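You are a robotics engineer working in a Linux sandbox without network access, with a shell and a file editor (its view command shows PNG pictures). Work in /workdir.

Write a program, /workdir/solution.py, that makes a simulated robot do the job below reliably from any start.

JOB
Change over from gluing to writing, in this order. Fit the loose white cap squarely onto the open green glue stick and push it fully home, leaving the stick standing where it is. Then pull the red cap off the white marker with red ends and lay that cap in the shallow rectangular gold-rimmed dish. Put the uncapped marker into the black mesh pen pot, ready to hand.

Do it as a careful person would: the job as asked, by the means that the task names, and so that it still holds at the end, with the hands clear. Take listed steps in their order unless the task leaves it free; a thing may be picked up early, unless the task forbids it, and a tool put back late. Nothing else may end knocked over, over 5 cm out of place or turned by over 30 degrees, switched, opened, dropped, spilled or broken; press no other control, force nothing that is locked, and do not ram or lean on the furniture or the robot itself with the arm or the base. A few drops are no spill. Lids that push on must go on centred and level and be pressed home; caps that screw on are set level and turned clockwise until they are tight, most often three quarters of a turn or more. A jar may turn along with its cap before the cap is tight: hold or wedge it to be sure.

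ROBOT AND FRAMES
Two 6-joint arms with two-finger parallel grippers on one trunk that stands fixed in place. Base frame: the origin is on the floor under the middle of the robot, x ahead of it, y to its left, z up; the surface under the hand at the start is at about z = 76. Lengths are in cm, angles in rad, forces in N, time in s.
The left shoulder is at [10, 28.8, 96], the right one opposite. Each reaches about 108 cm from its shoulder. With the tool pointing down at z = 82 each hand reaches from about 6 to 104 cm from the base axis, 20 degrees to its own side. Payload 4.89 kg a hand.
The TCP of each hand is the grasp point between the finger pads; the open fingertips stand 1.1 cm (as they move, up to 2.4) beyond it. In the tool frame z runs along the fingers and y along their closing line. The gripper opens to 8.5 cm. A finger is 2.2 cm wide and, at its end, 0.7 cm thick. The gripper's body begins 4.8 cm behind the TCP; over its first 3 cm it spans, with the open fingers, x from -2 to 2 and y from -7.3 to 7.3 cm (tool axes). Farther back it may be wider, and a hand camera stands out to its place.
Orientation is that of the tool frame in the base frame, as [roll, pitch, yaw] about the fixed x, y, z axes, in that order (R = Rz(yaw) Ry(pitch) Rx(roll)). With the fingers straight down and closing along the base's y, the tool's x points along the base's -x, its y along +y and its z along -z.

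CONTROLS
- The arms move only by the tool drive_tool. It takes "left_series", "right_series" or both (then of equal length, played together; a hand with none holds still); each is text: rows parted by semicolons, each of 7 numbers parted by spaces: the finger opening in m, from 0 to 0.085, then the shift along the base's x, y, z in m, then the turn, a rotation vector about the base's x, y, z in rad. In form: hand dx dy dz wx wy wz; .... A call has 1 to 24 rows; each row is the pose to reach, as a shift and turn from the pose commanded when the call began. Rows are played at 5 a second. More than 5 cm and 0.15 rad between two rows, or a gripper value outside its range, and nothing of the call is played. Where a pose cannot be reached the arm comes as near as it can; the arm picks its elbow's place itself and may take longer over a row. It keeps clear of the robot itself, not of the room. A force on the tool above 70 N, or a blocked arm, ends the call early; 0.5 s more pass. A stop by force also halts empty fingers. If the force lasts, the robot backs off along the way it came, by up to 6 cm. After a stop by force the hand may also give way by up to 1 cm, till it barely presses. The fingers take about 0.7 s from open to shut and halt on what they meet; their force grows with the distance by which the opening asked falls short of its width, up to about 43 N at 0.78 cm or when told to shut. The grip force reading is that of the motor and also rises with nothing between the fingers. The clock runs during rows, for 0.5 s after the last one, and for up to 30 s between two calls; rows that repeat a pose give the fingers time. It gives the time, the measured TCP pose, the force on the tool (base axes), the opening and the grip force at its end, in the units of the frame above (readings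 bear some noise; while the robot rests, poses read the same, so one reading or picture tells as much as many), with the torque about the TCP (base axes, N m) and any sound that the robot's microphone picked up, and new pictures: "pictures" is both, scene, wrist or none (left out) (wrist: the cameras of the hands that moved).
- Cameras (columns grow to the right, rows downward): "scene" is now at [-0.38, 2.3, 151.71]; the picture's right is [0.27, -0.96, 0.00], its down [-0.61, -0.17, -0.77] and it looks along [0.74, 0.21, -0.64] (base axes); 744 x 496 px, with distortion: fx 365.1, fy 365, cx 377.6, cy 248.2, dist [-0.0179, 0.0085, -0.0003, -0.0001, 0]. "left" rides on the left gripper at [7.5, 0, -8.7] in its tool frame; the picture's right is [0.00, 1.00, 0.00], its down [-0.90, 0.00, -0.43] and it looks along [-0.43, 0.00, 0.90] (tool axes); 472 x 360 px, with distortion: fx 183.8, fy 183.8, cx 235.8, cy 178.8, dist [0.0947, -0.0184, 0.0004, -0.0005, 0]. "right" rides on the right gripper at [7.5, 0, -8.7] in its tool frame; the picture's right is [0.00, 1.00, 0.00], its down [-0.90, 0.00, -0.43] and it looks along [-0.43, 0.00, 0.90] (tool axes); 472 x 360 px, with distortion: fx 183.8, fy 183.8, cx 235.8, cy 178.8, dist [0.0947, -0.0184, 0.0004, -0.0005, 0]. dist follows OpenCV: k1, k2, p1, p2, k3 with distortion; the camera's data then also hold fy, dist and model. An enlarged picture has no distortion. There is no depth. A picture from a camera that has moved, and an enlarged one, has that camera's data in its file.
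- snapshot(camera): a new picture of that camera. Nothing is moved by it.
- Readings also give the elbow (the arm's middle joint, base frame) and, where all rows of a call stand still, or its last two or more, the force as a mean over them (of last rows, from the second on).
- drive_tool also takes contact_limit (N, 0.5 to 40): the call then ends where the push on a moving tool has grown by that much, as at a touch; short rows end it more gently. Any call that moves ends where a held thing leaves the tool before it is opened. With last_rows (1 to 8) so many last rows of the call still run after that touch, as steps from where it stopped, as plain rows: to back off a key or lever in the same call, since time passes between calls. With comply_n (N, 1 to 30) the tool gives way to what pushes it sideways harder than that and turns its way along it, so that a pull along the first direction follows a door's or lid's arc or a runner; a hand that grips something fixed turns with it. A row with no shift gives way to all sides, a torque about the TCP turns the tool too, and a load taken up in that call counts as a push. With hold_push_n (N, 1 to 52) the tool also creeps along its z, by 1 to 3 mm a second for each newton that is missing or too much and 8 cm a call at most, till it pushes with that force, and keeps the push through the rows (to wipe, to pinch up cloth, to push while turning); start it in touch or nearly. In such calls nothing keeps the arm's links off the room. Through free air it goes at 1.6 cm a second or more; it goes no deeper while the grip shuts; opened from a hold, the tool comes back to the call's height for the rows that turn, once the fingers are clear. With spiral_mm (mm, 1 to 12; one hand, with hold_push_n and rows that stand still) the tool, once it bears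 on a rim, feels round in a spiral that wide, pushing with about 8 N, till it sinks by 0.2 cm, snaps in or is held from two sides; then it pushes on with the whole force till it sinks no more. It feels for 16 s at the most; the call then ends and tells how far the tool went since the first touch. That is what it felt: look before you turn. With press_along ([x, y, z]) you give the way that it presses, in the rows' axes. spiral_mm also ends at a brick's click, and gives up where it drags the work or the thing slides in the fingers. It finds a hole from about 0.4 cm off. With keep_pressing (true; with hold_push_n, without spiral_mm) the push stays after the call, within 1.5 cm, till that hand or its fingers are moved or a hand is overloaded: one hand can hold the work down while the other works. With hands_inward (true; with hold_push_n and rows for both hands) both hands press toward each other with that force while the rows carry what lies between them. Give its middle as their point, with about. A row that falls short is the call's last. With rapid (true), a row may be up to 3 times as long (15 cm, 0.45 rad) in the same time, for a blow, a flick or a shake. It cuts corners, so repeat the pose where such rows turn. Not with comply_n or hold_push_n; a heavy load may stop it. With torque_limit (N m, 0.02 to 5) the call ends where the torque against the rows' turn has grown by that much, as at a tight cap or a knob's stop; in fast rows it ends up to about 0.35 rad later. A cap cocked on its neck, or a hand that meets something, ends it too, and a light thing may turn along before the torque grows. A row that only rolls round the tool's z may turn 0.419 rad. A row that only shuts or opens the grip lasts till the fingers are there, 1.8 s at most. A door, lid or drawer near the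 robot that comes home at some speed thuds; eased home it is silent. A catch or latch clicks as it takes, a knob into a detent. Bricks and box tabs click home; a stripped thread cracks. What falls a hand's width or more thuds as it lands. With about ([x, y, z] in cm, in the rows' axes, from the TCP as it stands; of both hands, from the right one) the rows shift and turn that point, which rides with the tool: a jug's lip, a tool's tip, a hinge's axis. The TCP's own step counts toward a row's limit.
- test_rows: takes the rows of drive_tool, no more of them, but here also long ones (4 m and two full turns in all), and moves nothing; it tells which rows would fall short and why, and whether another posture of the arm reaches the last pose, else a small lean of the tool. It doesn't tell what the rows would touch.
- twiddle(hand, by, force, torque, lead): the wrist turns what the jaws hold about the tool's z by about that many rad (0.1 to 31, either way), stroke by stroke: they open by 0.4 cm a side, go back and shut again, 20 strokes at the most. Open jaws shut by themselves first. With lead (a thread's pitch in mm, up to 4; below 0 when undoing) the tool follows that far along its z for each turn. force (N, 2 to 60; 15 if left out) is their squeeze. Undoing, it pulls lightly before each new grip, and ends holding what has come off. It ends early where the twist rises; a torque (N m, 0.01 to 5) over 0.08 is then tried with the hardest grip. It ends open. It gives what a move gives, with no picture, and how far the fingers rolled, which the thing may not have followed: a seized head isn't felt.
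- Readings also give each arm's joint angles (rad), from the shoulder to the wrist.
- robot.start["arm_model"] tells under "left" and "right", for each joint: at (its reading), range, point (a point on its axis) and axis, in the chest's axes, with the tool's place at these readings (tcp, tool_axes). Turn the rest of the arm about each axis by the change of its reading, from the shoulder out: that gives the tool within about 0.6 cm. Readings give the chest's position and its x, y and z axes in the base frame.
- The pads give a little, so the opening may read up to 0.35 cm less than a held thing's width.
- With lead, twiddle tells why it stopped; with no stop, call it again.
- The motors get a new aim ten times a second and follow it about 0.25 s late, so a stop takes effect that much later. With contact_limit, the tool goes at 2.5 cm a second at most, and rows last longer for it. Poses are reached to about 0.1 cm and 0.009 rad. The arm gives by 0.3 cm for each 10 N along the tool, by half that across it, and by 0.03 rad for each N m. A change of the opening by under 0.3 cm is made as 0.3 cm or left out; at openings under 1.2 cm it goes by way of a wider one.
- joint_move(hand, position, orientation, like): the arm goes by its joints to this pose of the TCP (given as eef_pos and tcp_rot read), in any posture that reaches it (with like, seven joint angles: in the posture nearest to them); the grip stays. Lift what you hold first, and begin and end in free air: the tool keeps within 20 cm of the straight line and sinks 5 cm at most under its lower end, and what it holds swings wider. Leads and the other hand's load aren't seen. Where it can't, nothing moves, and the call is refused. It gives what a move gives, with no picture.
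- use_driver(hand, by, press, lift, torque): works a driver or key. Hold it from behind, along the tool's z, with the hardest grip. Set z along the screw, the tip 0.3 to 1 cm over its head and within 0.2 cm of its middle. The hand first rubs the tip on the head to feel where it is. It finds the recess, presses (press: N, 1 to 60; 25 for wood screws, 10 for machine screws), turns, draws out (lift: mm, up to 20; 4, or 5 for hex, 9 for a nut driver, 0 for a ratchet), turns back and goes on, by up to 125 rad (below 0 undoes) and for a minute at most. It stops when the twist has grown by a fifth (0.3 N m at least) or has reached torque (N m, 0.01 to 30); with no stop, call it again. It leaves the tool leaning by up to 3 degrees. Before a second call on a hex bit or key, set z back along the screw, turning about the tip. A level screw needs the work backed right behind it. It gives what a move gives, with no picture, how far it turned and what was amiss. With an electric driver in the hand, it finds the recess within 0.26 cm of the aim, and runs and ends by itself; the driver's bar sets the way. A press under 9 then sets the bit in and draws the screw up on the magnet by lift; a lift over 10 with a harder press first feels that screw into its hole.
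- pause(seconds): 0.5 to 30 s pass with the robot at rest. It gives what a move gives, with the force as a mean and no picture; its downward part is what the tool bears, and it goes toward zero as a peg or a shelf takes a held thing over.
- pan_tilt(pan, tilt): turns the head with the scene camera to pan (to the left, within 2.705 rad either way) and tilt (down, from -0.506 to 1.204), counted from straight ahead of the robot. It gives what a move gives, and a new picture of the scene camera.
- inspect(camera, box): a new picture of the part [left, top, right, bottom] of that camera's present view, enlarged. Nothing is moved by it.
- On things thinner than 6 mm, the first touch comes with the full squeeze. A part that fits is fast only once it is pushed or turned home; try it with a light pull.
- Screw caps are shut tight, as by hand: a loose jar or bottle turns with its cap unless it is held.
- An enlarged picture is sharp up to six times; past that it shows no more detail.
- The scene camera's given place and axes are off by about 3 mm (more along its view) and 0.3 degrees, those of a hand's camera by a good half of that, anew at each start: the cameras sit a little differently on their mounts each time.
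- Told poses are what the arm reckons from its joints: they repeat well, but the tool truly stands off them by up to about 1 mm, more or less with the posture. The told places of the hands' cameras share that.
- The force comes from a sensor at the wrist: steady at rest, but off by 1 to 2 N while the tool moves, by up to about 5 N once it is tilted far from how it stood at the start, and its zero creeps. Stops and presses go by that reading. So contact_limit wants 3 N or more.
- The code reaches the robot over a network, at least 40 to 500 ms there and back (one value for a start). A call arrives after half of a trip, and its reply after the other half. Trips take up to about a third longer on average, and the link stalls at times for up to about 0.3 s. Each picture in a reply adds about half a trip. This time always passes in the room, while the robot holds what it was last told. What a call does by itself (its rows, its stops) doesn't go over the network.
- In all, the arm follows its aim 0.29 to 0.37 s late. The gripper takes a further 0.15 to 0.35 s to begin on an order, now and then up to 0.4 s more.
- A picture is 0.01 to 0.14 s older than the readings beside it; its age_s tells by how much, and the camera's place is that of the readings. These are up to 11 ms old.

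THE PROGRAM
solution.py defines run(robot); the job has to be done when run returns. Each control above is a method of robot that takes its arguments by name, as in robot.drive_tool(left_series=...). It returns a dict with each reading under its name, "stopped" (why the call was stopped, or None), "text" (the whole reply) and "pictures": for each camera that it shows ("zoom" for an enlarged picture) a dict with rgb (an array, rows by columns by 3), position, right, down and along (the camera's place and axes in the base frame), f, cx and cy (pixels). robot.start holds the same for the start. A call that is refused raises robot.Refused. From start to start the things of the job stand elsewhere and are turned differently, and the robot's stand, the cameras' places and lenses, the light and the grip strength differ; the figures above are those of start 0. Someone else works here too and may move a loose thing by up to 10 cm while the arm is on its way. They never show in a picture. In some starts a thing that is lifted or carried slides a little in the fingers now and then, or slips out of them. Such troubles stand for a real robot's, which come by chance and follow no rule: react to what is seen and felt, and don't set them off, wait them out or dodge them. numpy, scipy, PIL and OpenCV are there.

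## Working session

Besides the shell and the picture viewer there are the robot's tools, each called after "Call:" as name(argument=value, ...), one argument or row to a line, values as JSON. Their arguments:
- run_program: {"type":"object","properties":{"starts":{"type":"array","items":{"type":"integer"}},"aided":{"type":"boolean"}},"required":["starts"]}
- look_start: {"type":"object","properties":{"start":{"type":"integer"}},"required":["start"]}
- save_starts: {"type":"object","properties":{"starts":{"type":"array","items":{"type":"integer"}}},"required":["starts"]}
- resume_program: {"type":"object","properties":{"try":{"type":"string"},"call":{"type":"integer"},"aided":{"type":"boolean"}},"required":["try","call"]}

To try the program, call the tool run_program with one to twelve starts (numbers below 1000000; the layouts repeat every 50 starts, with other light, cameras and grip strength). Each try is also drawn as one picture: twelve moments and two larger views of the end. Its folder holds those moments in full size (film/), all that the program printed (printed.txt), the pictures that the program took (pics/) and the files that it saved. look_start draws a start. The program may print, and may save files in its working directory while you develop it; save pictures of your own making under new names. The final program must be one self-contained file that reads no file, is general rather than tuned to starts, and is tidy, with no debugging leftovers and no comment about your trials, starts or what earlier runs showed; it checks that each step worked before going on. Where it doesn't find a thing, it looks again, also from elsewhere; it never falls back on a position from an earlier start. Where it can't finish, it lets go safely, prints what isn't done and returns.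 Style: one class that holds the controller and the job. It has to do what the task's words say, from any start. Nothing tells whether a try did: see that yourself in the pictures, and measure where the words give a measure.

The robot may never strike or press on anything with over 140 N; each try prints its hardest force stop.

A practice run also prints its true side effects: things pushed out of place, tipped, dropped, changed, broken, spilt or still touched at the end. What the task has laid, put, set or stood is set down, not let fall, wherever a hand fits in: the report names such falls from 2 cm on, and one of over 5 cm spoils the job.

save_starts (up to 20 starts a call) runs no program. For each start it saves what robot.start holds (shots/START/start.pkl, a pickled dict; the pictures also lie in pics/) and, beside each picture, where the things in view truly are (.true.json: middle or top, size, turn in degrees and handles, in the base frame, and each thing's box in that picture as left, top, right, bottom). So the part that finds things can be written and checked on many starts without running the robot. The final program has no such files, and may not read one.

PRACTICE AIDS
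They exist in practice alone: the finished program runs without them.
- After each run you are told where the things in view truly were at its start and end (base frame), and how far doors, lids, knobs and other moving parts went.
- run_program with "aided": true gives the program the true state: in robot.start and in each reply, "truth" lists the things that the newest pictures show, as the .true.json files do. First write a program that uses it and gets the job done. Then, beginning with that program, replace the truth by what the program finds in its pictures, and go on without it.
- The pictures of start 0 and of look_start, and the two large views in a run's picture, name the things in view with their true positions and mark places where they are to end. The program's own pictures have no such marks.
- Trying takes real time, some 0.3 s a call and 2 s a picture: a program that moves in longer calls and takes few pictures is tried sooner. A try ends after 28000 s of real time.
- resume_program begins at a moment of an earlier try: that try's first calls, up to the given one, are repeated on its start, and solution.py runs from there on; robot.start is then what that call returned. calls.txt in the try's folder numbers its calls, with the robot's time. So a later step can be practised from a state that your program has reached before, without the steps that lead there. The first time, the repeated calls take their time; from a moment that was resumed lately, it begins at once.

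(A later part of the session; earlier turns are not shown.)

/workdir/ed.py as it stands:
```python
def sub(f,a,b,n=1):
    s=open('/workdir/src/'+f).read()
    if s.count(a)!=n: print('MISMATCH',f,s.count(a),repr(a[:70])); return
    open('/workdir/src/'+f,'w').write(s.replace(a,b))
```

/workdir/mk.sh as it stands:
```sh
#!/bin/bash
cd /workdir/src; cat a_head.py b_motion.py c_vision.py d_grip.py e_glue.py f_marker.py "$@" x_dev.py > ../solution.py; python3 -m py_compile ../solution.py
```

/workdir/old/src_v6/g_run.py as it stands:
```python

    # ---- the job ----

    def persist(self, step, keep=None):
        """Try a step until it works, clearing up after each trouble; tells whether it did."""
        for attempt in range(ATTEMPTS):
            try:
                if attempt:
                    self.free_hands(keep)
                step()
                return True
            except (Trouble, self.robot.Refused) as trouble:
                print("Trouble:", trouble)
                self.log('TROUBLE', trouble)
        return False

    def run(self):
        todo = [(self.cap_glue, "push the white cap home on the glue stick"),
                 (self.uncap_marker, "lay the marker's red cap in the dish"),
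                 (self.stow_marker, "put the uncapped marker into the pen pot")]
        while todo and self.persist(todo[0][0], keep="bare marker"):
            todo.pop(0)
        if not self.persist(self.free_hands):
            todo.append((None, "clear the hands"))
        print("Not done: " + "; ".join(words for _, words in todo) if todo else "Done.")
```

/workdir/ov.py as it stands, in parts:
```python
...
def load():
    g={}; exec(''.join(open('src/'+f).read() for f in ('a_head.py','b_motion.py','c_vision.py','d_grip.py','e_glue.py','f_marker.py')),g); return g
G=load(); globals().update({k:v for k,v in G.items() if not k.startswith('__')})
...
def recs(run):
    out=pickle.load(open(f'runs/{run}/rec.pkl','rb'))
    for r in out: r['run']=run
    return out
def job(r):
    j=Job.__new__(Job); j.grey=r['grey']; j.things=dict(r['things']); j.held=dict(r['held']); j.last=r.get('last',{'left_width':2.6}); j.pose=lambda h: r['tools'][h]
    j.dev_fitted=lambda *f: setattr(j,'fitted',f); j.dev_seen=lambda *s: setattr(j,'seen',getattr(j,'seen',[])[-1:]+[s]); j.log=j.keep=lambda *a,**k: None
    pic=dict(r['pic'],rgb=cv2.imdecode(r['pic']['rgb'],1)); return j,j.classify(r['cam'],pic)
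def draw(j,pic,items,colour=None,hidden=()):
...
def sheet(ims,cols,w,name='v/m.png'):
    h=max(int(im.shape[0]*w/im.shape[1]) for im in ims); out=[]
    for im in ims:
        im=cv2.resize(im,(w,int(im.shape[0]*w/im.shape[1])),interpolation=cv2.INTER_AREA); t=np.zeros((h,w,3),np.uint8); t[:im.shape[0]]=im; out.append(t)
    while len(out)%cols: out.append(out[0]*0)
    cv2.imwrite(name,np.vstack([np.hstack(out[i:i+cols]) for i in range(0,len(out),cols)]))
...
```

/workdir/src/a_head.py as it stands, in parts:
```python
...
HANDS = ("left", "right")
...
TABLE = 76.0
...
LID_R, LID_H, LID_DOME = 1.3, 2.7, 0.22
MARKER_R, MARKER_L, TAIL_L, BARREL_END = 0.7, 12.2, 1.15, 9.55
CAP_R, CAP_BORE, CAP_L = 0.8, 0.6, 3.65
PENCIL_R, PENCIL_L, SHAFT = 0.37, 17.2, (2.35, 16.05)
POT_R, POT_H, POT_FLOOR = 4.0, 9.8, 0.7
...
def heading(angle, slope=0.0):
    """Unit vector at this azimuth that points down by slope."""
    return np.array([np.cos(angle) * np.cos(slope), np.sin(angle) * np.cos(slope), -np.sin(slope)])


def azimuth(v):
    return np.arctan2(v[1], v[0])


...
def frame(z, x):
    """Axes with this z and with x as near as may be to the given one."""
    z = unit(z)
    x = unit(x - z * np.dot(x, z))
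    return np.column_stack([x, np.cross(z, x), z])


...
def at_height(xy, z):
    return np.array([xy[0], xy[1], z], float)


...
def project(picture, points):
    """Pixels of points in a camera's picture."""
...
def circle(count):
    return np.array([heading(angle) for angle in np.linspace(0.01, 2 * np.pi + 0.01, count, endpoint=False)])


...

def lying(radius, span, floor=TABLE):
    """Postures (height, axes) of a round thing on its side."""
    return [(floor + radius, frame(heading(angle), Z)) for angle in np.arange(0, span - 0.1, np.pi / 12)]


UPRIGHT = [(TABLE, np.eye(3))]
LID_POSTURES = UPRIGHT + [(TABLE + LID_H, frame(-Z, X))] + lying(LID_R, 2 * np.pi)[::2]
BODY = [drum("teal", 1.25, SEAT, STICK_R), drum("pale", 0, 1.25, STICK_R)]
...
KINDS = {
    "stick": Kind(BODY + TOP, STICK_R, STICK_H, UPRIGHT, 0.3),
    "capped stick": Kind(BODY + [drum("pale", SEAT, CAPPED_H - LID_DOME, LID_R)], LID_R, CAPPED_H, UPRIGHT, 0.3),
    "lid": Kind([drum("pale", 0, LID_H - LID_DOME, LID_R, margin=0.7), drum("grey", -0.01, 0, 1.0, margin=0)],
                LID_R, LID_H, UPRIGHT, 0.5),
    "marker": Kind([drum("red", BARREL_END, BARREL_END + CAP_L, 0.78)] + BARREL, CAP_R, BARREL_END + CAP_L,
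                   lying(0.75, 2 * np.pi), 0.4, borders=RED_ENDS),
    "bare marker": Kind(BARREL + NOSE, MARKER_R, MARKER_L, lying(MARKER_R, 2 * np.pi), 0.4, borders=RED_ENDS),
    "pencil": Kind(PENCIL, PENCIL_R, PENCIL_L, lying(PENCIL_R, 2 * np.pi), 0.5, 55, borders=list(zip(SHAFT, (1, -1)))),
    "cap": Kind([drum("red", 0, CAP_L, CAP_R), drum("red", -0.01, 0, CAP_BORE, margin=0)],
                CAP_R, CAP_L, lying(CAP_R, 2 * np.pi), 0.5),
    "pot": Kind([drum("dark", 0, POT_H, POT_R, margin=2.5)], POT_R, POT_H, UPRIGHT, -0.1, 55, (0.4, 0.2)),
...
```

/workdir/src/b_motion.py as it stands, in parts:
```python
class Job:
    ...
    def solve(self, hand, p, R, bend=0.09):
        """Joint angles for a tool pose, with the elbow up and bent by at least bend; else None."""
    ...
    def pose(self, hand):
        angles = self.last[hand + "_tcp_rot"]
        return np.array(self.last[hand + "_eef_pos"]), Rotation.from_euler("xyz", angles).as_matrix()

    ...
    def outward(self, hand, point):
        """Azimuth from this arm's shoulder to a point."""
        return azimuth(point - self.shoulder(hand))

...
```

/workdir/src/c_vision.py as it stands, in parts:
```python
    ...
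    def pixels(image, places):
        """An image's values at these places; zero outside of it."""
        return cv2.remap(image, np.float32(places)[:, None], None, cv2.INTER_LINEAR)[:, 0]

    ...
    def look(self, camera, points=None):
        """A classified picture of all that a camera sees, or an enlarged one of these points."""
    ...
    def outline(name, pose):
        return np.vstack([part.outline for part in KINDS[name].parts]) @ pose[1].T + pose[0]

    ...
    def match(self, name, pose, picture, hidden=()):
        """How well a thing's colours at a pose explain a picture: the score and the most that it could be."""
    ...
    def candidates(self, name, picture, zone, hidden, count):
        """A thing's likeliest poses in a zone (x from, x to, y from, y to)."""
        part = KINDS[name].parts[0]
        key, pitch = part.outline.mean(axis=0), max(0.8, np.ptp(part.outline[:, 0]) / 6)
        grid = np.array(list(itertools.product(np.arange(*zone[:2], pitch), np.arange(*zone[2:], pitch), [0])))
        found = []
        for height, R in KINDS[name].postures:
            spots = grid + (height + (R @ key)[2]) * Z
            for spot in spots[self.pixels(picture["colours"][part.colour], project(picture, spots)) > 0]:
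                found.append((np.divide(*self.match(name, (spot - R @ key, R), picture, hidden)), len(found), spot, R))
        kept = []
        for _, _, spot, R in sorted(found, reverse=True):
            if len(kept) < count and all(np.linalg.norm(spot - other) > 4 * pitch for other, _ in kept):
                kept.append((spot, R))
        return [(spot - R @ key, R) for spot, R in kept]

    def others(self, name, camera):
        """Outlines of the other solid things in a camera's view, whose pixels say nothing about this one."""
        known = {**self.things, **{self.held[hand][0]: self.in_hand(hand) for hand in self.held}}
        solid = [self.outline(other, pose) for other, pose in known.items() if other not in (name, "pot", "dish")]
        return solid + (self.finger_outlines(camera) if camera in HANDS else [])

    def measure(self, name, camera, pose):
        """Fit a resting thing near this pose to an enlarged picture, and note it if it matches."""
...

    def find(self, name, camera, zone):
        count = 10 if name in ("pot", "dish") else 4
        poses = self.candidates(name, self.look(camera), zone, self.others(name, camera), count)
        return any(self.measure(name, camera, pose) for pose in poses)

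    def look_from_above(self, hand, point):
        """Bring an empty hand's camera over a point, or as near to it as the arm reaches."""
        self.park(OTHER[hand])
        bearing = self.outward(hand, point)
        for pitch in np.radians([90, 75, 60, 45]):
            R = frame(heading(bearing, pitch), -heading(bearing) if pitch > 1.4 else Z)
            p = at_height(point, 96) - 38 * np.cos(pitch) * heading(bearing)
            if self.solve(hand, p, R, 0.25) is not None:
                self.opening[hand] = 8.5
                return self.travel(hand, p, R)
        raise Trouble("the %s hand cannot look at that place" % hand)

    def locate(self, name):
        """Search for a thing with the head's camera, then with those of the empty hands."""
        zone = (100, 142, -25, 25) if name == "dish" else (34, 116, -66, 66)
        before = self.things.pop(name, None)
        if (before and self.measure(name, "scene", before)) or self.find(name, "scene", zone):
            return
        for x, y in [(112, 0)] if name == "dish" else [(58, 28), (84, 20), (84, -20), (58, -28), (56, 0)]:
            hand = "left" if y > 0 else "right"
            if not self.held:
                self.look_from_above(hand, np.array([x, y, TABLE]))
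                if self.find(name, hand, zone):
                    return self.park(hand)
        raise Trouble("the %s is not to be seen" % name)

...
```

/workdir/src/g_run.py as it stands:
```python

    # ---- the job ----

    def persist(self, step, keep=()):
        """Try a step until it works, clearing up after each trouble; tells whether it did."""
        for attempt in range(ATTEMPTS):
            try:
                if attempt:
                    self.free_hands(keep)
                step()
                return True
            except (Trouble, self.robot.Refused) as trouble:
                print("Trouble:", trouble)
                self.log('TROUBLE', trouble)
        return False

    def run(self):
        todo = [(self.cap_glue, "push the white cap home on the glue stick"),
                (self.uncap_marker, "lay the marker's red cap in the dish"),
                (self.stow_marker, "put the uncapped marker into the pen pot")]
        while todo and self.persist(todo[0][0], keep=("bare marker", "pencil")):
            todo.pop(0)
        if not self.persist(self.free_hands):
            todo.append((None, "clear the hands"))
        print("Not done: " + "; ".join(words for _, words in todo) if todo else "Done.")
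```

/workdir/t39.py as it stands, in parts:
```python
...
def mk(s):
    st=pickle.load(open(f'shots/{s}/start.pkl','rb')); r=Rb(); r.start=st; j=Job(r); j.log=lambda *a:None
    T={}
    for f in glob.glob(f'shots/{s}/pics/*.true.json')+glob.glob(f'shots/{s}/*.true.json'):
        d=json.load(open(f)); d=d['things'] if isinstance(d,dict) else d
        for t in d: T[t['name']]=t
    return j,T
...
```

```bash
cd /workdir && cp -r src old/src_v7 && python3 - <<'P'
from ed import sub
sub('a_head.py','PENCIL_R, PENCIL_L, SHAFT = 0.37, 17.2,','PENCIL_R, PENCIL_L, SHAFT = 0.32, 17.2,')
sub('a_head.py','''def lying(radius, span, floor=TABLE):
    """Postures (height, axes) of a round thing on its side."""
    return [(floor + radius, frame(heading(angle), Z)) for angle in np.arange(0, span - 0.1, np.pi / 12)]
''','''def lying(radius, count=24):
    """Postures (height, axes) of a round thing on its side."""
    return [(TABLE + radius, frame(way, Z)) for way in circle(count)]
''')
sub('a_head.py','lying(LID_R, 2 * np.pi)[::2]','lying(LID_R, 12)')
sub('a_head.py','lying(0.75, 2 * np.pi)','lying(0.75)')
sub('a_head.py','lying(MARKER_R, 2 * np.pi)','lying(MARKER_R)')
sub('a_head.py','lying(PENCIL_R, 2 * np.pi), 0.5, 55','lying(PENCIL_R, 72), 0.35, 70')
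sub('a_head.py','lying(CAP_R, 2 * np.pi)','lying(CAP_R)')
sub('c_vision.py','key, pitch = part.outline.mean(axis=0), max(0.8, np.ptp(part.outline[:, 0]) / 6)','key, pitch = part.outline.mean(axis=0), max(min(0.8, KINDS[name].radius), np.ptp(part.outline[:, 0]) / 6)')
P
cat > t47.py <<'P'
from ov import *
import time
R=[r for r in recs('045_start26') if r['n']==69]+[r for r in recs('044_start11') if r['tag']=='p']
ims=[]
for r in R:
    j,pic=job(r); j.look=lambda *a: pic
    t0=time.time(); c=j.candidates('pencil',pic,(85,125,-45,45),j.others('pencil',r['cam']),4); t1=time.time()
    print(r['n'],r['cam'],'%.1fs'%(t1-t0),[(np.round(p+8.6*A[:,2],1)[:2],round(np.degrees(azimuth(A[:,2]))),round(float(np.divide(*j.match('pencil',(p,A),pic))),2)) for p,A in c])
    for cc in c[:2]:
        j.measure('pencil',r['cam'],cc); pose,q,s=j.fitted; print('    ',pose[0],round(np.degrees(azimuth(pose[1][:,2])),1),'%.2f %.0f'%(q,s))
        ims.append(draw(j,pic,[('pencil',pose)]))
sheet(ims[:8],4,400)
P
python3 t47.py
```

```text
Traceback (most recent call last):
  File "/workdir/t47.py", line 7, in <module>
    t0=time.time(); c=j.candidates('pencil',pic,(85,125,-45,45),j.others('pencil',r['cam']),4); t1=time.time()
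                      ~~~~~~~~~~~~^^^^^^^^^^^^^^^^^^^^^^^^^^^^^^^^^^^^^^^^^^^^^^^^^^^^^^^^^^^^
  File "<string>", line 674, in candidates
  File "<string>", line 441, in pixels
cv2.error: OpenCV(4.12.0) /io/opencv/modules/imgproc/src/imgwarp.cpp:1713: error: (-215:Assertion failed) dst.cols < SHRT_MAX && dst.rows < SHRT_MAX && src.cols < SHRT_MAX && src.rows < SHRT_MAX in function 'remap'
```

```bash
cd /workdir && python3 - <<'P'
from ed import sub
sub('c_vision.py','''        part = KINDS[name].parts[0]
        key, pitch = part.outline.mean(axis=0), max(min(0.8, KINDS[name].radius), np.ptp(part.outline[:, 0]) / 6)
''','''        part = KINDS[name].parts[0]
        key, pitch = part.outline.mean(axis=0), max(min(0.8, 1.25 * KINDS[name].radius), np.ptp(part.outline[:, 0]) / 6)
        colour = picture["colours"][part.colour]
''')
sub('c_vision.py','''            spots = grid + (height + (R @ key)[2]) * Z
            for spot in spots[self.pixels(picture["colours"][part.colour], project(picture, spots)) > 0]:
                found.append((np.divide(*self.match(name, (spot - R @ key, R), picture, hidden)), len(found), spot, R))
''','''            for spots in np.array_split(grid + (height + (R @ key)[2]) * Z, 4):
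                for spot in spots[self.pixels(colour, project(picture, spots)) > 0]:
                    quality = np.divide(*self.match(name, (spot - R @ key, R), picture, hidden))
                    found.append((quality, len(found), spot, R))
''')
P
python3 t47.py
```

```text
69 right 1.9s [(array([108., -19.]), -4, 0.13), (array([113.2, -19. ]), -179, -0.0), (array([114.8, -19. ]), -179, -0.01), (array([111.6, -19. ]), -179, -0.04)]
     [ 99.46 -18.71  76.32] -1.6 0.51 105
     [ 99.45 -18.71  76.32] -1.6 0.52 105
14 scene 1.8s [(array([108.4, -19.4]), -4, 0.07), (array([111.2, -19.4]), 176, -0.02), (array([106., -19.]), 176, -0.07), (array([104.4, -19. ]), 176, -0.13)]
     [ 99.11 -18.95  76.32] -1.9 0.65 120
     [ 99.11 -18.95  76.32] -1.9 0.65 120
17 right 2.9s [(array([107.2, -18.6]), 176, -0.01), (array([108.4, -19. ]), -4, -0.03), (array([110., -19.]), -4, -0.05), (array([105.6, -18.6]), 176, -0.08)]
     [ 99.48 -18.46  76.32] -2.2 0.50 107
     [ 99.46 -18.47  76.32] -2.1 0.54 107
18 right 2.2s [(array([108.4, -19. ]), -4, 0.08), (array([110., -19.]), -4, 0.04), (array([106. , -18.6]), 176, 0.01), (array([103.2, -18.6]), -4, -0.05)]
     [ 99.43 -18.56  76.32] -1.9 0.84 115
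     [ 99.43 -18.56  76.32] -1.9 0.84 115
```

```bash
cd /workdir && python3 - <<'P'
from ed import sub
sub('c_vision.py','np.radians([90, 75, 60, 45])','np.radians([90, 75, 60, 45, 30])')
P
./mk.sh g_run.py
```

```text
(no output)
```

Call:
run_program(
  starts=[11,26],
  aided=true,
)

```text
start 11: the program ran to its end; ended at 279 s after 132 calls; force stops 0; side effects: none; picture: runs/046_start11/film.png
truly, at the start (base frame, cm): glue stick middle [74.7, 22.6, 80.1], turned 98.0 degrees; red marker middle [70.1, 9.1, 76.8], turned 0.0 degrees; gold-rimmed dish middle [130.4, -4.9, 77.1], turned -88.0 degrees; pen pot middle [82.4, -26.3, 80.9], turned 125.0 degrees; glue stick cap middle [72.0, 27.0, 77.3], turned -90.0 degrees; red marker cap middle [70.2, 14.4, 76.8], turned 0.0 degrees
truly, at the end (base frame, cm): glue stick middle [74.9, 22.6, 80.1], turned 98.0 degrees; red marker middle [70.1, 9.1, 76.8], turned 0.0 degrees; gold-rimmed dish middle [130.4, -4.9, 77.1], turned -88.0 degrees; pen pot middle [82.4, -26.3, 80.9], turned 125.0 degrees
truly, parts that move: swing-out ruler turns from 0 (shut) to 90 (open) degrees: 0 at the start, 0 to 0 on the way, 0 at the end; trimmer rail turns from 0 (shut) to 100 (open) degrees: -0 at the start, -0 to -0 on the way, -0 at the end
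Trouble: the left hand cannot look at that place
Trouble: the left hand cannot look at that place
Trouble: the left hand cannot look at that place
Trouble: the left hand cannot look at that place
Trouble: the left hand cannot look at that place
Trouble: the left hand cannot look at that place
Trouble: the left hand cannot look at that place
Trouble: the left hand cannot look at that place
Not done: lay the marker's red cap in the dish; put the uncapped marker into the pen pot

start 26: the program ran to its end; ended at 778 s after 471 calls; force stops 0; side effects: none; picture: runs/046_start26/film.png
truly, at the start (base frame, cm): glue stick middle [66.0, 9.7, 80.1], turned -79.0 degrees; red marker middle [70.1, 9.1, 76.8], turned 0.0 degrees; gold-rimmed dish middle [130.2, 1.9, 77.1], turned 91.0 degrees; pen pot middle [58.8, -25.2, 80.9], turned 169.0 degrees; glue stick cap middle [72.0, 27.0, 77.3], turned -90.0 degrees; red marker cap middle [70.2, 14.4, 76.8], turned 0.0 degrees
truly, at the end (base frame, cm): glue stick middle [66.0, 9.7, 80.1], turned -74.0 degrees; red marker middle [70.1, 9.1, 76.8], turned 0.0 degrees; gold-rimmed dish middle [130.2, 1.9, 77.1], turned 91.0 degrees; pen pot middle [58.8, -25.2, 80.9], turned 169.0 degrees
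truly, parts that move: swing-out ruler turns from 0 (shut) to 90 (open) degrees: 0 at the start, 0 to 0 on the way, 0 at the end; trimmer rail turns from 0 (shut) to 100 (open) degrees: -0 at the start, -0 to -0 on the way, -0 at the end; width stop slides from 0 (shut) to 90 (open) mm: 0 at the start, 0 to 0 on the way, 0 at the end
Trouble: the pencil is not to be seen
Trouble: the pencil is not to be seen
Trouble: the pencil is not to be seen
Trouble: the pencil is not to be seen
Trouble: the pencil is not to be seen
Trouble: the pencil is not to be seen
Trouble: the pencil is not to be seen
Trouble: the pencil is not to be seen
Not done: lay the marker's red cap in the dish; put the uncapped marker into the pen pot
```

```bash
cd /workdir && grep pencil runs/046_start26/log.txt | head -24 | cut -c1-120; cat > t48.py <<'P'
from t39 import *
j,T=mk(11); point=np.array([130.1,-5.2,78.])
for hand in HANDS:
    bearing=j.outward(hand,point)
    for pitch in np.radians([90,75,60,45,30]):
      for d in (38,44,50):
        R = frame(heading(bearing, pitch), -heading(bearing) if pitch > 1.4 else Z)
        p = at_height(point, 96) - d * np.cos(pitch) * heading(bearing)
        print(hand,round(np.degrees(pitch)),d,j.solve(hand,p,R,0.25))
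P
python3 t48.py
```

```text
 47   91 measure pencil scene q -0.73 s -17 z [ 0.48 -0.88  0.  ] REJECT notruth
 48   91 measure pencil scene q -0.65 s -11 z [-0.15 -0.99  0.  ] REJECT notruth
 49   91 measure pencil scene q -0.77 s -9 z [ 0.89 -0.45  0.  ] REJECT notruth
 50   91 measure pencil scene q -0.98 s -18 z [0.02 1.   0.  ] REJECT notruth
 54  104 measure pencil left q 0.00 s 0 z [ 0.87 -0.49  0.  ] REJECT notruth
 55  104 measure pencil left q 0.00 s 0 z [-0.77  0.64  0.  ] REJECT notruth
 56  104 measure pencil left q 0.00 s 0 z [-0.87  0.49  0.  ] REJECT notruth
 57  104 measure pencil left q 0.00 s 0 z [-0.82  0.57  0.  ] REJECT notruth
 60  110 measure pencil left q 0.30 s -1 z [ 0.5  -0.87  0.  ] REJECT notruth
 61  110 measure pencil left q 0.34 s -9 z [ 0.71 -0.7   0.  ] REJECT notruth
 62  110 measure pencil left q 0.49 s -3 z [ 0.48 -0.88  0.  ] REJECT notruth
 63  110 measure pencil left q -0.08 s -5 z [-0.04  1.    0.  ] REJECT notruth
 67  126 measure pencil right q 0.08 s -9 z [-0.97 -0.26  0.  ] REJECT notruth
 68  126 measure pencil right q 0.00 s 0 z [-0.18 -0.98  0.  ] REJECT notruth
 69  126 measure pencil right q 0.00 s 0 z [-0.22 -0.98  0.  ] REJECT notruth
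 70  126 measure pencil right q -0.84 s -22 z [-0.87 -0.5   0.  ] REJECT notruth
 73  132 measure pencil right q 0.14 s 0 z [ 0.1  -0.99  0.  ] REJECT notruth
 74  132 measure pencil right q 0.19 s 0 z [-0.21  0.98  0.  ] REJECT notruth
 75  132 measure pencil right q 0.00 s 0 z [ 1.   -0.08  0.  ] REJECT notruth
 76  132 measure pencil right q 0.00 s 0 z [ 1.   -0.08  0.  ] REJECT notruth
 79  139 measure pencil right q 0.00 s 0 z [ 1.   -0.08  0.  ] REJECT notruth
 80  139 measure pencil right q 0.00 s 0 z [ 1.   -0.08  0.  ] REJECT notruth
 81  139 measure pencil right q 0.00 s 0 z [ 1.   -0.08  0.  ] REJECT notruth
 82  139 measure pencil right q 0.00 s 0 z [ 1.   -0.08  0.  ] REJECT notruth
left 90 38 None
left 90 44 None
left 90 50 None
left 75 38 None
left 75 44 None
left 75 50 None
left 60 38 None
left 60 44 None
left 60 50 None
left 45 38 None
left 45 44 [0.2  1.11 0.68 2.57 1.46 3.03]
left 45 50 [0.2  0.98 0.94 2.7  1.45 3.02]
left 30 38 None
left 30 44 None
left 30 50 None
right 90 38 None
right 90 44 None
right 90 50 None
right 75 38 None
right 75 44 None
right 75 50 None
right 60 38 None
right 60 44 None
right 60 50 None
right 45 38 [0.13 1.15 0.61 2.54 1.46 3.03]
right 45 44 [0.12 1.01 0.89 2.68 1.45 3.02]
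right 45 50 [0.11 0.89 1.11 2.78 1.45 3.02]
right 30 38 None
right 30 44 None
right 30 50 None
```

```bash
cd /workdir && python3 - <<'P'
from ed import sub
sub('c_vision.py','''        for pitch in np.radians([90, 75, 60, 45, 30]):
            R = frame(heading(bearing, pitch), -heading(bearing) if pitch > 1.4 else Z)
            p = at_height(point, 96) - 38 * np.cos(pitch) * heading(bearing)
''','''        for pitch, back in zip(np.radians([90, 75, 60, 45, 45]), (0, 10, 19, 27, 34)):
            R = frame(heading(bearing, pitch), -heading(bearing) if pitch > 1.4 else Z)
            p = at_height(point, 96) - back * heading(bearing)
''')
sub('c_vision.py','''    def find(self, name, camera, zone):
        count = 10 if name in ("pot", "dish") else 4
        poses = self.candidates(name, self.look(camera), zone, self.others(name, camera), count)
''','''    def find(self, name, camera, zone):
        """Search a zone in a camera's view; the thin pencil shows only where that is enlarged."""
        corners = np.array(list(itertools.product(zone[:2], zone[2:], [TABLE]))) if name == "pencil" else None
        count = 10 if name in ("pot", "dish") else 4
        poses = self.candidates(name, self.look(camera, corners), zone, self.others(name, camera), count)
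''')
sub('c_vision.py','''        before = self.things.pop(name, None)
        if (before and self.measure(name, "scene", before)) or self.find(name, "scene", zone):
            return
''','''        pieces = [(x, x + 42, y, y + 44) for x in (76, 34) for y in (-22, -66, 22)] if name == "pencil" else [zone]
        before = self.things.pop(name, None)
        if (before and self.measure(name, "scene", before)) or any(self.find(name, "scene", each) for each in pieces):
            return
''')
P
./mk.sh g_run.py
```

```text
(no output)
```

Call:
run_program(
  starts=[11,26],
  aided=true,
)

```text
start 11: the program ran to its end; ended at 421 s after 175 calls; force stops 0; side effects: red marker/cap on the floor; pencil was pushed out of place; red marker/cap was dropped, not set down; picture: runs/047_start11/film.png
truly, at the start (base frame, cm): glue stick middle [74.7, 22.6, 80.1], turned 98.0 degrees; red marker middle [70.1, 9.1, 76.8], turned 0.0 degrees; gold-rimmed dish middle [130.4, -4.9, 77.1], turned -88.0 degrees; pen pot middle [82.4, -26.3, 80.9], turned 125.0 degrees; glue stick cap middle [72.0, 27.0, 77.3], turned -90.0 degrees; red marker cap middle [70.2, 14.4, 76.8], turned 0.0 degrees
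truly, at the end (base frame, cm): glue stick middle [74.8, 22.6, 80.1], turned 97.0 degrees; red marker middle [58.0, -0.1, 76.7], turned -30.0 degrees; gold-rimmed dish middle [130.4, -4.9, 77.1], turned -88.0 degrees; pen pot middle [82.4, -26.3, 80.9], turned 125.0 degrees
truly, parts that move: swing-out ruler turns from 0 (shut) to 90 (open) degrees: 0 at the start, 0 to 0 on the way, 0 at the end; trimmer rail turns from 0 (shut) to 100 (open) degrees: -0 at the start, -0 to -0 on the way, -0 at the end; width stop slides from 0 (shut) to 90 (open) mm: 0 at the start, 0 to 0 on the way, 0 at the end; blue ink pad lid turns from 0 (shut) to 150 (open) degrees: -0 at the start, -0 to -0 on the way, -0 at the end
Trouble: the cap slipped out of the fingers
Trouble: the red cap is not to be seen at the dish
Trouble: the dish is out of reach
Trouble: the dish is out of reach
Trouble: the dish is out of reach
Trouble: the dish is out of reach
Trouble: the dish is out of reach
Trouble: the dish is out of reach
Not done: lay the marker's red cap in the dish; put the uncapped marker into the pen pot

start 26: the program ran to its end; ended at 596 s after 304 calls; force stops 0; side effects: pencil was pushed out of place; picture: runs/047_start26/film.png
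truly, at the start (base frame, cm): glue stick middle [66.0, 9.7, 80.1], turned -79.0 degrees; red marker middle [70.1, 9.1, 76.8], turned 0.0 degrees; gold-rimmed dish middle [130.2, 1.9, 77.1], turned 91.0 degrees; pen pot middle [58.8, -25.2, 80.9], turned 169.0 degrees; glue stick cap middle [72.0, 27.0, 77.3], turned -90.0 degrees; red marker cap middle [70.2, 14.4, 76.8], turned 0.0 degrees
truly, at the end (base frame, cm): glue stick middle [66.0, 9.7, 80.1], turned -80.0 degrees; red marker middle [57.9, 0.0, 76.7], turned -150.0 degrees; gold-rimmed dish middle [130.2, 1.9, 77.1], turned 91.0 degrees; pen pot middle [58.8, -25.2, 80.9], turned 169.0 degrees
truly, parts that move: swing-out ruler turns from 0 (shut) to 90 (open) degrees: 0 at the start, 0 to 0 on the way, 0 at the end; trimmer rail turns from 0 (shut) to 100 (open) degrees: -0 at the start, -0 to -0 on the way, -0 at the end; width stop slides from 0 (shut) to 90 (open) mm: 0 at the start, 0 to 0 on the way, 0 at the end
Trouble: the marker slipped out of the fingers
Trouble: the red cap is not to be seen at the dish
Trouble: the red cap is not to be seen at the dish
Trouble: the red cap is not to be seen at the dish
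Trouble: the red cap is not to be seen at the dish
Trouble: the red cap is not to be seen at the dish
Trouble: the red cap is not to be seen at the dish
Trouble: the red cap is not to be seen at the dish
Not done: lay the marker's red cap in the dish; put the uncapped marker into the pen pot
```

```bash
cd /workdir && awk '$1>=44' runs/047_start11/log.txt | head -75 | cut -c1-175
```

```text
 44   92 measure pencil scene q 0.66 s 121 z [ 1.   -0.03  0.  ]  notruth
 49  110 measure pencil right q 0.83 s 79 z [-1.    0.04  0.  ]  [ 1.37  0.13 -0.08] tilt 0
 53  124 measure marker left q 0.85 s 130 z [0.03 1.   0.  ]  [ 0.2   0.02 -0.05] tilt 89
 56  134 take left marker w 1.4 F 41.6 [ 0.01  0.02 -0.05] tilt 89
 58  137 hold left marker moved 0.00 q 0.95 (-0.05 -0.05) [-6.55 -0.    1.67] ang 89.9 err [-0.01 -0.   -0.08] tilt 89
 58  137 meeting [56. -6. 93.] [ 0.7   0.72 -0.  ]
 60  140 hold left marker moved 0.00 q 0.95 (-0.10 0.00) [-6.55 -0.    1.67] ang 89.9 err [ 0.04  0.06 -0.09] tilt 90
 64  151 take right marker w 1.4 F 42.3 [-0.02  0.03 -0.06] tilt 90
 65  151 hold right marker moved 0.00 q 0.97 (-0.15 0.20) [0.3  0.   1.84] ang 25.9 err [-0.02  0.03 -0.06] tilt 90
 67  153 hold right marker moved 0.00 q 0.97 (-0.15 0.20) [0.3  0.   1.84] ang 25.9 err [-0.01  0.02 -0.06] tilt 90
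 69  158 take left marker w 1.78 F 41.4 [-0.01  0.03 -0.06] tilt 90
 70  160      heard: pop
 72  165     stopped in row 8 (left hand): the held thing left the tool; the commanded pose is now the  heard: thud
 72  165 TROUBLE the cap slipped out of the fingers
 86  198 measure capped stick scene q 0.86 s 104 z [0. 0. 1.]  [-0.02 -0.4   0.05] tilt 0
 87  198 measure pot scene q 0.45 s 82 z [0. 0. 1.]  [-0.13 -0.23  0.  ] tilt 0
 88  198 measure dish scene q 0.84 s 125 z [0. 0. 1.]  [-0.28 -0.29  0.  ] tilt 0
 89  198 measure bare marker scene q 0.85 s 127 z [0.5  0.87 0.  ]  [-0.02 -0.28  0.  ] tilt 90
 90  198 measure pencil scene q 0.66 s 119 z [ 1.   -0.03  0.  ]  notruth
 92  198 measure cap scene q 0.83 s 57 z [-0.36  0.93  0.  ]  notruth
 95  213 measure pencil right q 0.88 s 117 z [ 1.   -0.03  0.  ]  [ 0.04  0.17 -0.08] tilt 0
 98  223 take right pencil w 0.77 F 41.5 [ 0.04  0.09 -0.08] tilt 2
102  236     stopped in row 10 (right hand): the force on the tool changed by as much as was asked; the
109  256 measure pencil left q 0.95 s 131 z [ 1.   -0.02  0.  ]  [ 0.08 -0.16 -0.08] tilt 18
112  267 take left pencil w 0.63 F 40.9 [ 0.18 -0.05 -0.08] tilt 19
114  269 hold left pencil moved 0.00 q 0.80 (0.00 0.10) [-8.49  0.    2.06] ang 89.7 err [ 0.17 -0.04 -0.01] tilt 20
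114  269 meeting [56. -6. 93.] [ 0.7   0.72 -0.  ]
116  272 hold left pencil moved 0.00 q 0.80 (0.00 0.15) [-8.49  0.    2.06] ang 89.7 err [ 0.12  0.08 -0.01] tilt 21
120  284 take right pencil w 0.73 F 41.1 [0.09 0.19 0.02] tilt 21
121  284 hold right pencil moved 0.00 q 1.00 (0.05 0.05) [0.35 0.   1.81] ang 25.6 err [0.09 0.19 0.02] tilt 21
129  307 measure cap left q 0.73 s 49 z [-0.38  0.93  0.  ]  [ 0.07 -0.    0.  ] tilt 90
132  317 take left cap w 1.85 F 41.9 [-0.02  0.   -0.  ] tilt 90
137  332 hold right pencil moved 2.05 q 0.95 (-2.05 0.75) [-1.19  0.    0.14] ang 28.9 err [-1.57 -1.56  0.32] tilt 19
140  340 thread cap [ 0.07 -0.07  0.08] tilt 87 pencil [-1.57 -1.59  0.31] tilt 19 [2.0, 2.4, -1.1] [0.7, 0.3, 0.6]
142  344 thread cap [0.05 0.06 0.05] tilt 87 pencil [-1.57 -1.55  0.41] tilt 19 [1.8, 2.1, -0.5] [0.6, 0.5, 0.2]
143  346      heard: thud, thud
144  348      heard: thud, thud
146  354 hover 90
148  359 nose 0.59
150  362 measure dish right q 0.83 s 148 z [0. 0. 1.]  [0.13 0.29 0.  ] tilt 0
153  366 measure dish right q 0.82 s 142 z [0. 0. 1.]  [0.13 0.23 0.  ] tilt 0
156  375 measure dish right q 0.84 s 148 z [0. 0. 1.]  [0.1  0.28 0.  ] tilt 0
159  379 measure dish right q 0.84 s 141 z [0. 0. 1.]  [0.08 0.23 0.  ] tilt 0
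160  379 TROUBLE the red cap is not to be seen at the dish
162  391 TROUBLE the dish is out of reach
163  393 TROUBLE the dish is out of reach
164  394 TROUBLE the dish is out of reach
165  396 TROUBLE the dish is out of reach
166  397 TROUBLE the dish is out of reach
167  398 TROUBLE the dish is out of reach
175  421 cpu 28
```

```bash
cd /workdir && awk '$1>=60' runs/047_start26/log.txt | grep -v "measure.*scene" | head -60 | cut -c1-175
```

```text
 70  136 measure capped stick left q 0.89 s 73 z [0. 0. 1.]  [ 0.01 -0.    0.05] tilt 0
 73  146 measure pot right q 0.73 s 83 z [0. 0. 1.]  [ 0.01 -0.04  0.  ] tilt 0
 77  158 measure dish left q 0.83 s 154 z [0. 0. 1.]  [0.06 0.14 0.  ] tilt 0
 77  158 hold (-inf, 'right', 1.8, 0.55)
 77  158 hold (np.float64(3.181986217719376), 'left', 0.6, 0.35)
 84  178 measure pencil right q 0.81 s 78 z [-1.    0.03  0.  ]  notruth
 86  182 measure capped stick right q 0.20 s 45 z [0. 0. 1.] REJECT [0.   0.07 0.05] tilt 0
 88  182 measure capped stick right q 0.00 s 0 z [0. 0. 1.] REJECT [ 18.26 -12.15   0.05] tilt 0
 89  182 measure capped stick right q 0.00 s 0 z [0. 0. 1.] REJECT [ -9.74 -14.55   0.05] tilt 0
 90  182 measure capped stick right q 0.20 s 44 z [0. 0. 1.] REJECT [0.   0.06 0.05] tilt 0
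 91  182 measure marker right q 0.78 s 113 z [0. 1. 0.]  [-0.05  0.08 -0.05] tilt 89
 94  192 take right marker w 1.85 F 23.1 [-0.08  0.18 -0.05] tilt 89
 96  194 hold right marker moved 0.00 q 0.00 (-3.50 -0.05) [-11.95   0.     1.78] ang 90.0 err [-0.08  0.07  0.05] tilt 89
 96  194 meeting [56.  6. 93.] [ 0.7  -0.72 -0.  ]
 99  203 hold right marker moved 0.00 q 0.00 (-3.50 -0.15) [-11.95   0.     1.78] ang 90.0 err [ 0.18  0.05 -0.03] tilt 90
103  214 take left marker w 1.41 F 22.5 [ 0.19 -0.02 -0.04] tilt 90
104  214 hold left marker moved 0.00 q 1.00 (0.15 -0.05) [ 0.42 -0.    1.78] ang 20.0 err [ 0.19 -0.02 -0.04] tilt 90
106  216 hold left marker moved 0.00 q 1.00 (0.15 -0.05) [ 0.42 -0.    1.78] ang 20.0 err [ 0.2  -0.01  0.06] tilt 90
108  219 take right marker w 1.85 F 22.6 [0.12 0.01 0.06] tilt 90
109  221      heard: pop
123  262     stopped in row 10 (right hand): the force on the tool changed by as much as was asked; the
136  282 measure pencil right q 0.85 s 110 z [ 1.   -0.03  0.  ]  [-0.1   0.1  -0.08] tilt 0
139  292 take right pencil w 0.77 F 23.0 [-0.1   0.09 -0.08] tilt 2
143  305     stopped in row 11 (right hand): the force on the tool changed by as much as was asked; the
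147  311 measure pencil right q 0.90 s 121 z [0.87 0.5  0.  ]  [-0.12  0.06 -0.08] tilt 18
150  321 take right pencil w 0.68 F 22.6 [-0.05  0.02 -0.08] tilt 27
152  323 hold right pencil moved 0.00 q 1.00 (0.05 0.10) [-8.51  0.    2.14] ang 90.0 err [-0.08  0.01 -0.05] tilt 23
152  323 meeting [56.  6. 93.] [ 0.7  -0.72 -0.  ]
154  327 hold right pencil moved 0.00 q 1.00 (0.00 0.10) [-8.51  0.    2.14] ang 90.0 err [ 0.    0.13 -0.04] tilt 23
158  338 take left pencil w 0.73 F 22.8 [ 0.01  0.13 -0.04] tilt 23
159  338 hold left pencil moved 0.00 q 0.93 (0.05 0.05) [0.35 0.   1.78] ang 20.0 err [ 0.01  0.13 -0.04] tilt 23
167  360 measure pot right q 0.43 s 82 z [0. 0. 1.]  [0.06 0.05 0.  ] tilt 0
168  360 measure cap right q 0.77 s 52 z [-1.   -0.03  0.  ]  [0.07 0.05 0.  ] tilt 90
171  369 take right cap w 1.85 F 22.6 [0.08 0.01 0.  ] tilt 91
176  383 hold left pencil moved 1.70 q 0.78 (-0.05 1.70) [ 0.41 -0.    1.91] ang 13.0 err [ 0.1   0.16 -0.05] tilt 20
179  390 thread cap [-1.02  1.03  2.04] tilt 153 pencil [ 0.19  0.19 -0.04] tilt 20 [0.6, -0.9, -2.5] [0.0, -0.3, 0.2]
181  394 thread cap [-0.9   1.03  2.12] tilt 153 pencil [ 0.18  0.17 -0.04] tilt 20 [0.5, -1.2, -2.6] [0.3, -0.3, 0.0]
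182  395      heard: thud
185  403 hover 92
187  408 nose 0.94
189  412 measure dish left q 0.83 s 147 z [0. 0. 1.]  [0.16 0.13 0.  ] tilt 0
192  416 measure dish left q 0.80 s 146 z [0. 0. 1.]  [0.16 0.14 0.  ] tilt 0
195  419 measure dish left q 0.81 s 137 z [0. 0. 1.]  [0.17 0.22 0.  ] tilt 0
198  422 measure dish left q 0.81 s 145 z [0. 0. 1.]  [0.12 0.14 0.  ] tilt 0
199  422 TROUBLE the red cap is not to be seen at the dish
201  431 hover 92
203  433 nose 0.89
205  436 measure dish left q 0.83 s 149 z [0. 0. 1.]  [0.13 0.1  0.  ] tilt 0
208  439 measure dish left q 0.80 s 147 z [0. 0. 1.]  [0.16 0.12 0.  ] tilt 0
211  446 measure dish left q 0.83 s 149 z [0. 0. 1.]  [0.05 0.19 0.  ] tilt 0
214  449 measure dish left q 0.83 s 146 z [0. 0. 1.]  [0.1  0.13 0.  ] tilt 0
215  449 TROUBLE the red cap is not to be seen at the dish
217  454 hover 92
219  456 nose 0.00
221  459 measure dish left q 0.83 s 149 z [0. 0. 1.]  [0.15 0.14 0.  ] tilt 0
224  462 measure dish left q 0.81 s 150 z [0. 0. 1.]  [0.15 0.07 0.  ] tilt 0
227  469 measure dish left q 0.83 s 149 z [0. 0. 1.]  [0.06 0.16 0.  ] tilt 0
230  472 measure dish left q 0.82 s 146 z [0. 0. 1.]  [0.08 0.16 0.  ] tilt 0
231  472 TROUBLE the red cap is not to be seen at the dish
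233  481 hover 92
```

```bash
cd /workdir && python3 ov.py 4 400 047_start11:121,137,140,142 047_start26:159,176,179,181
```

```text
(no output)
```

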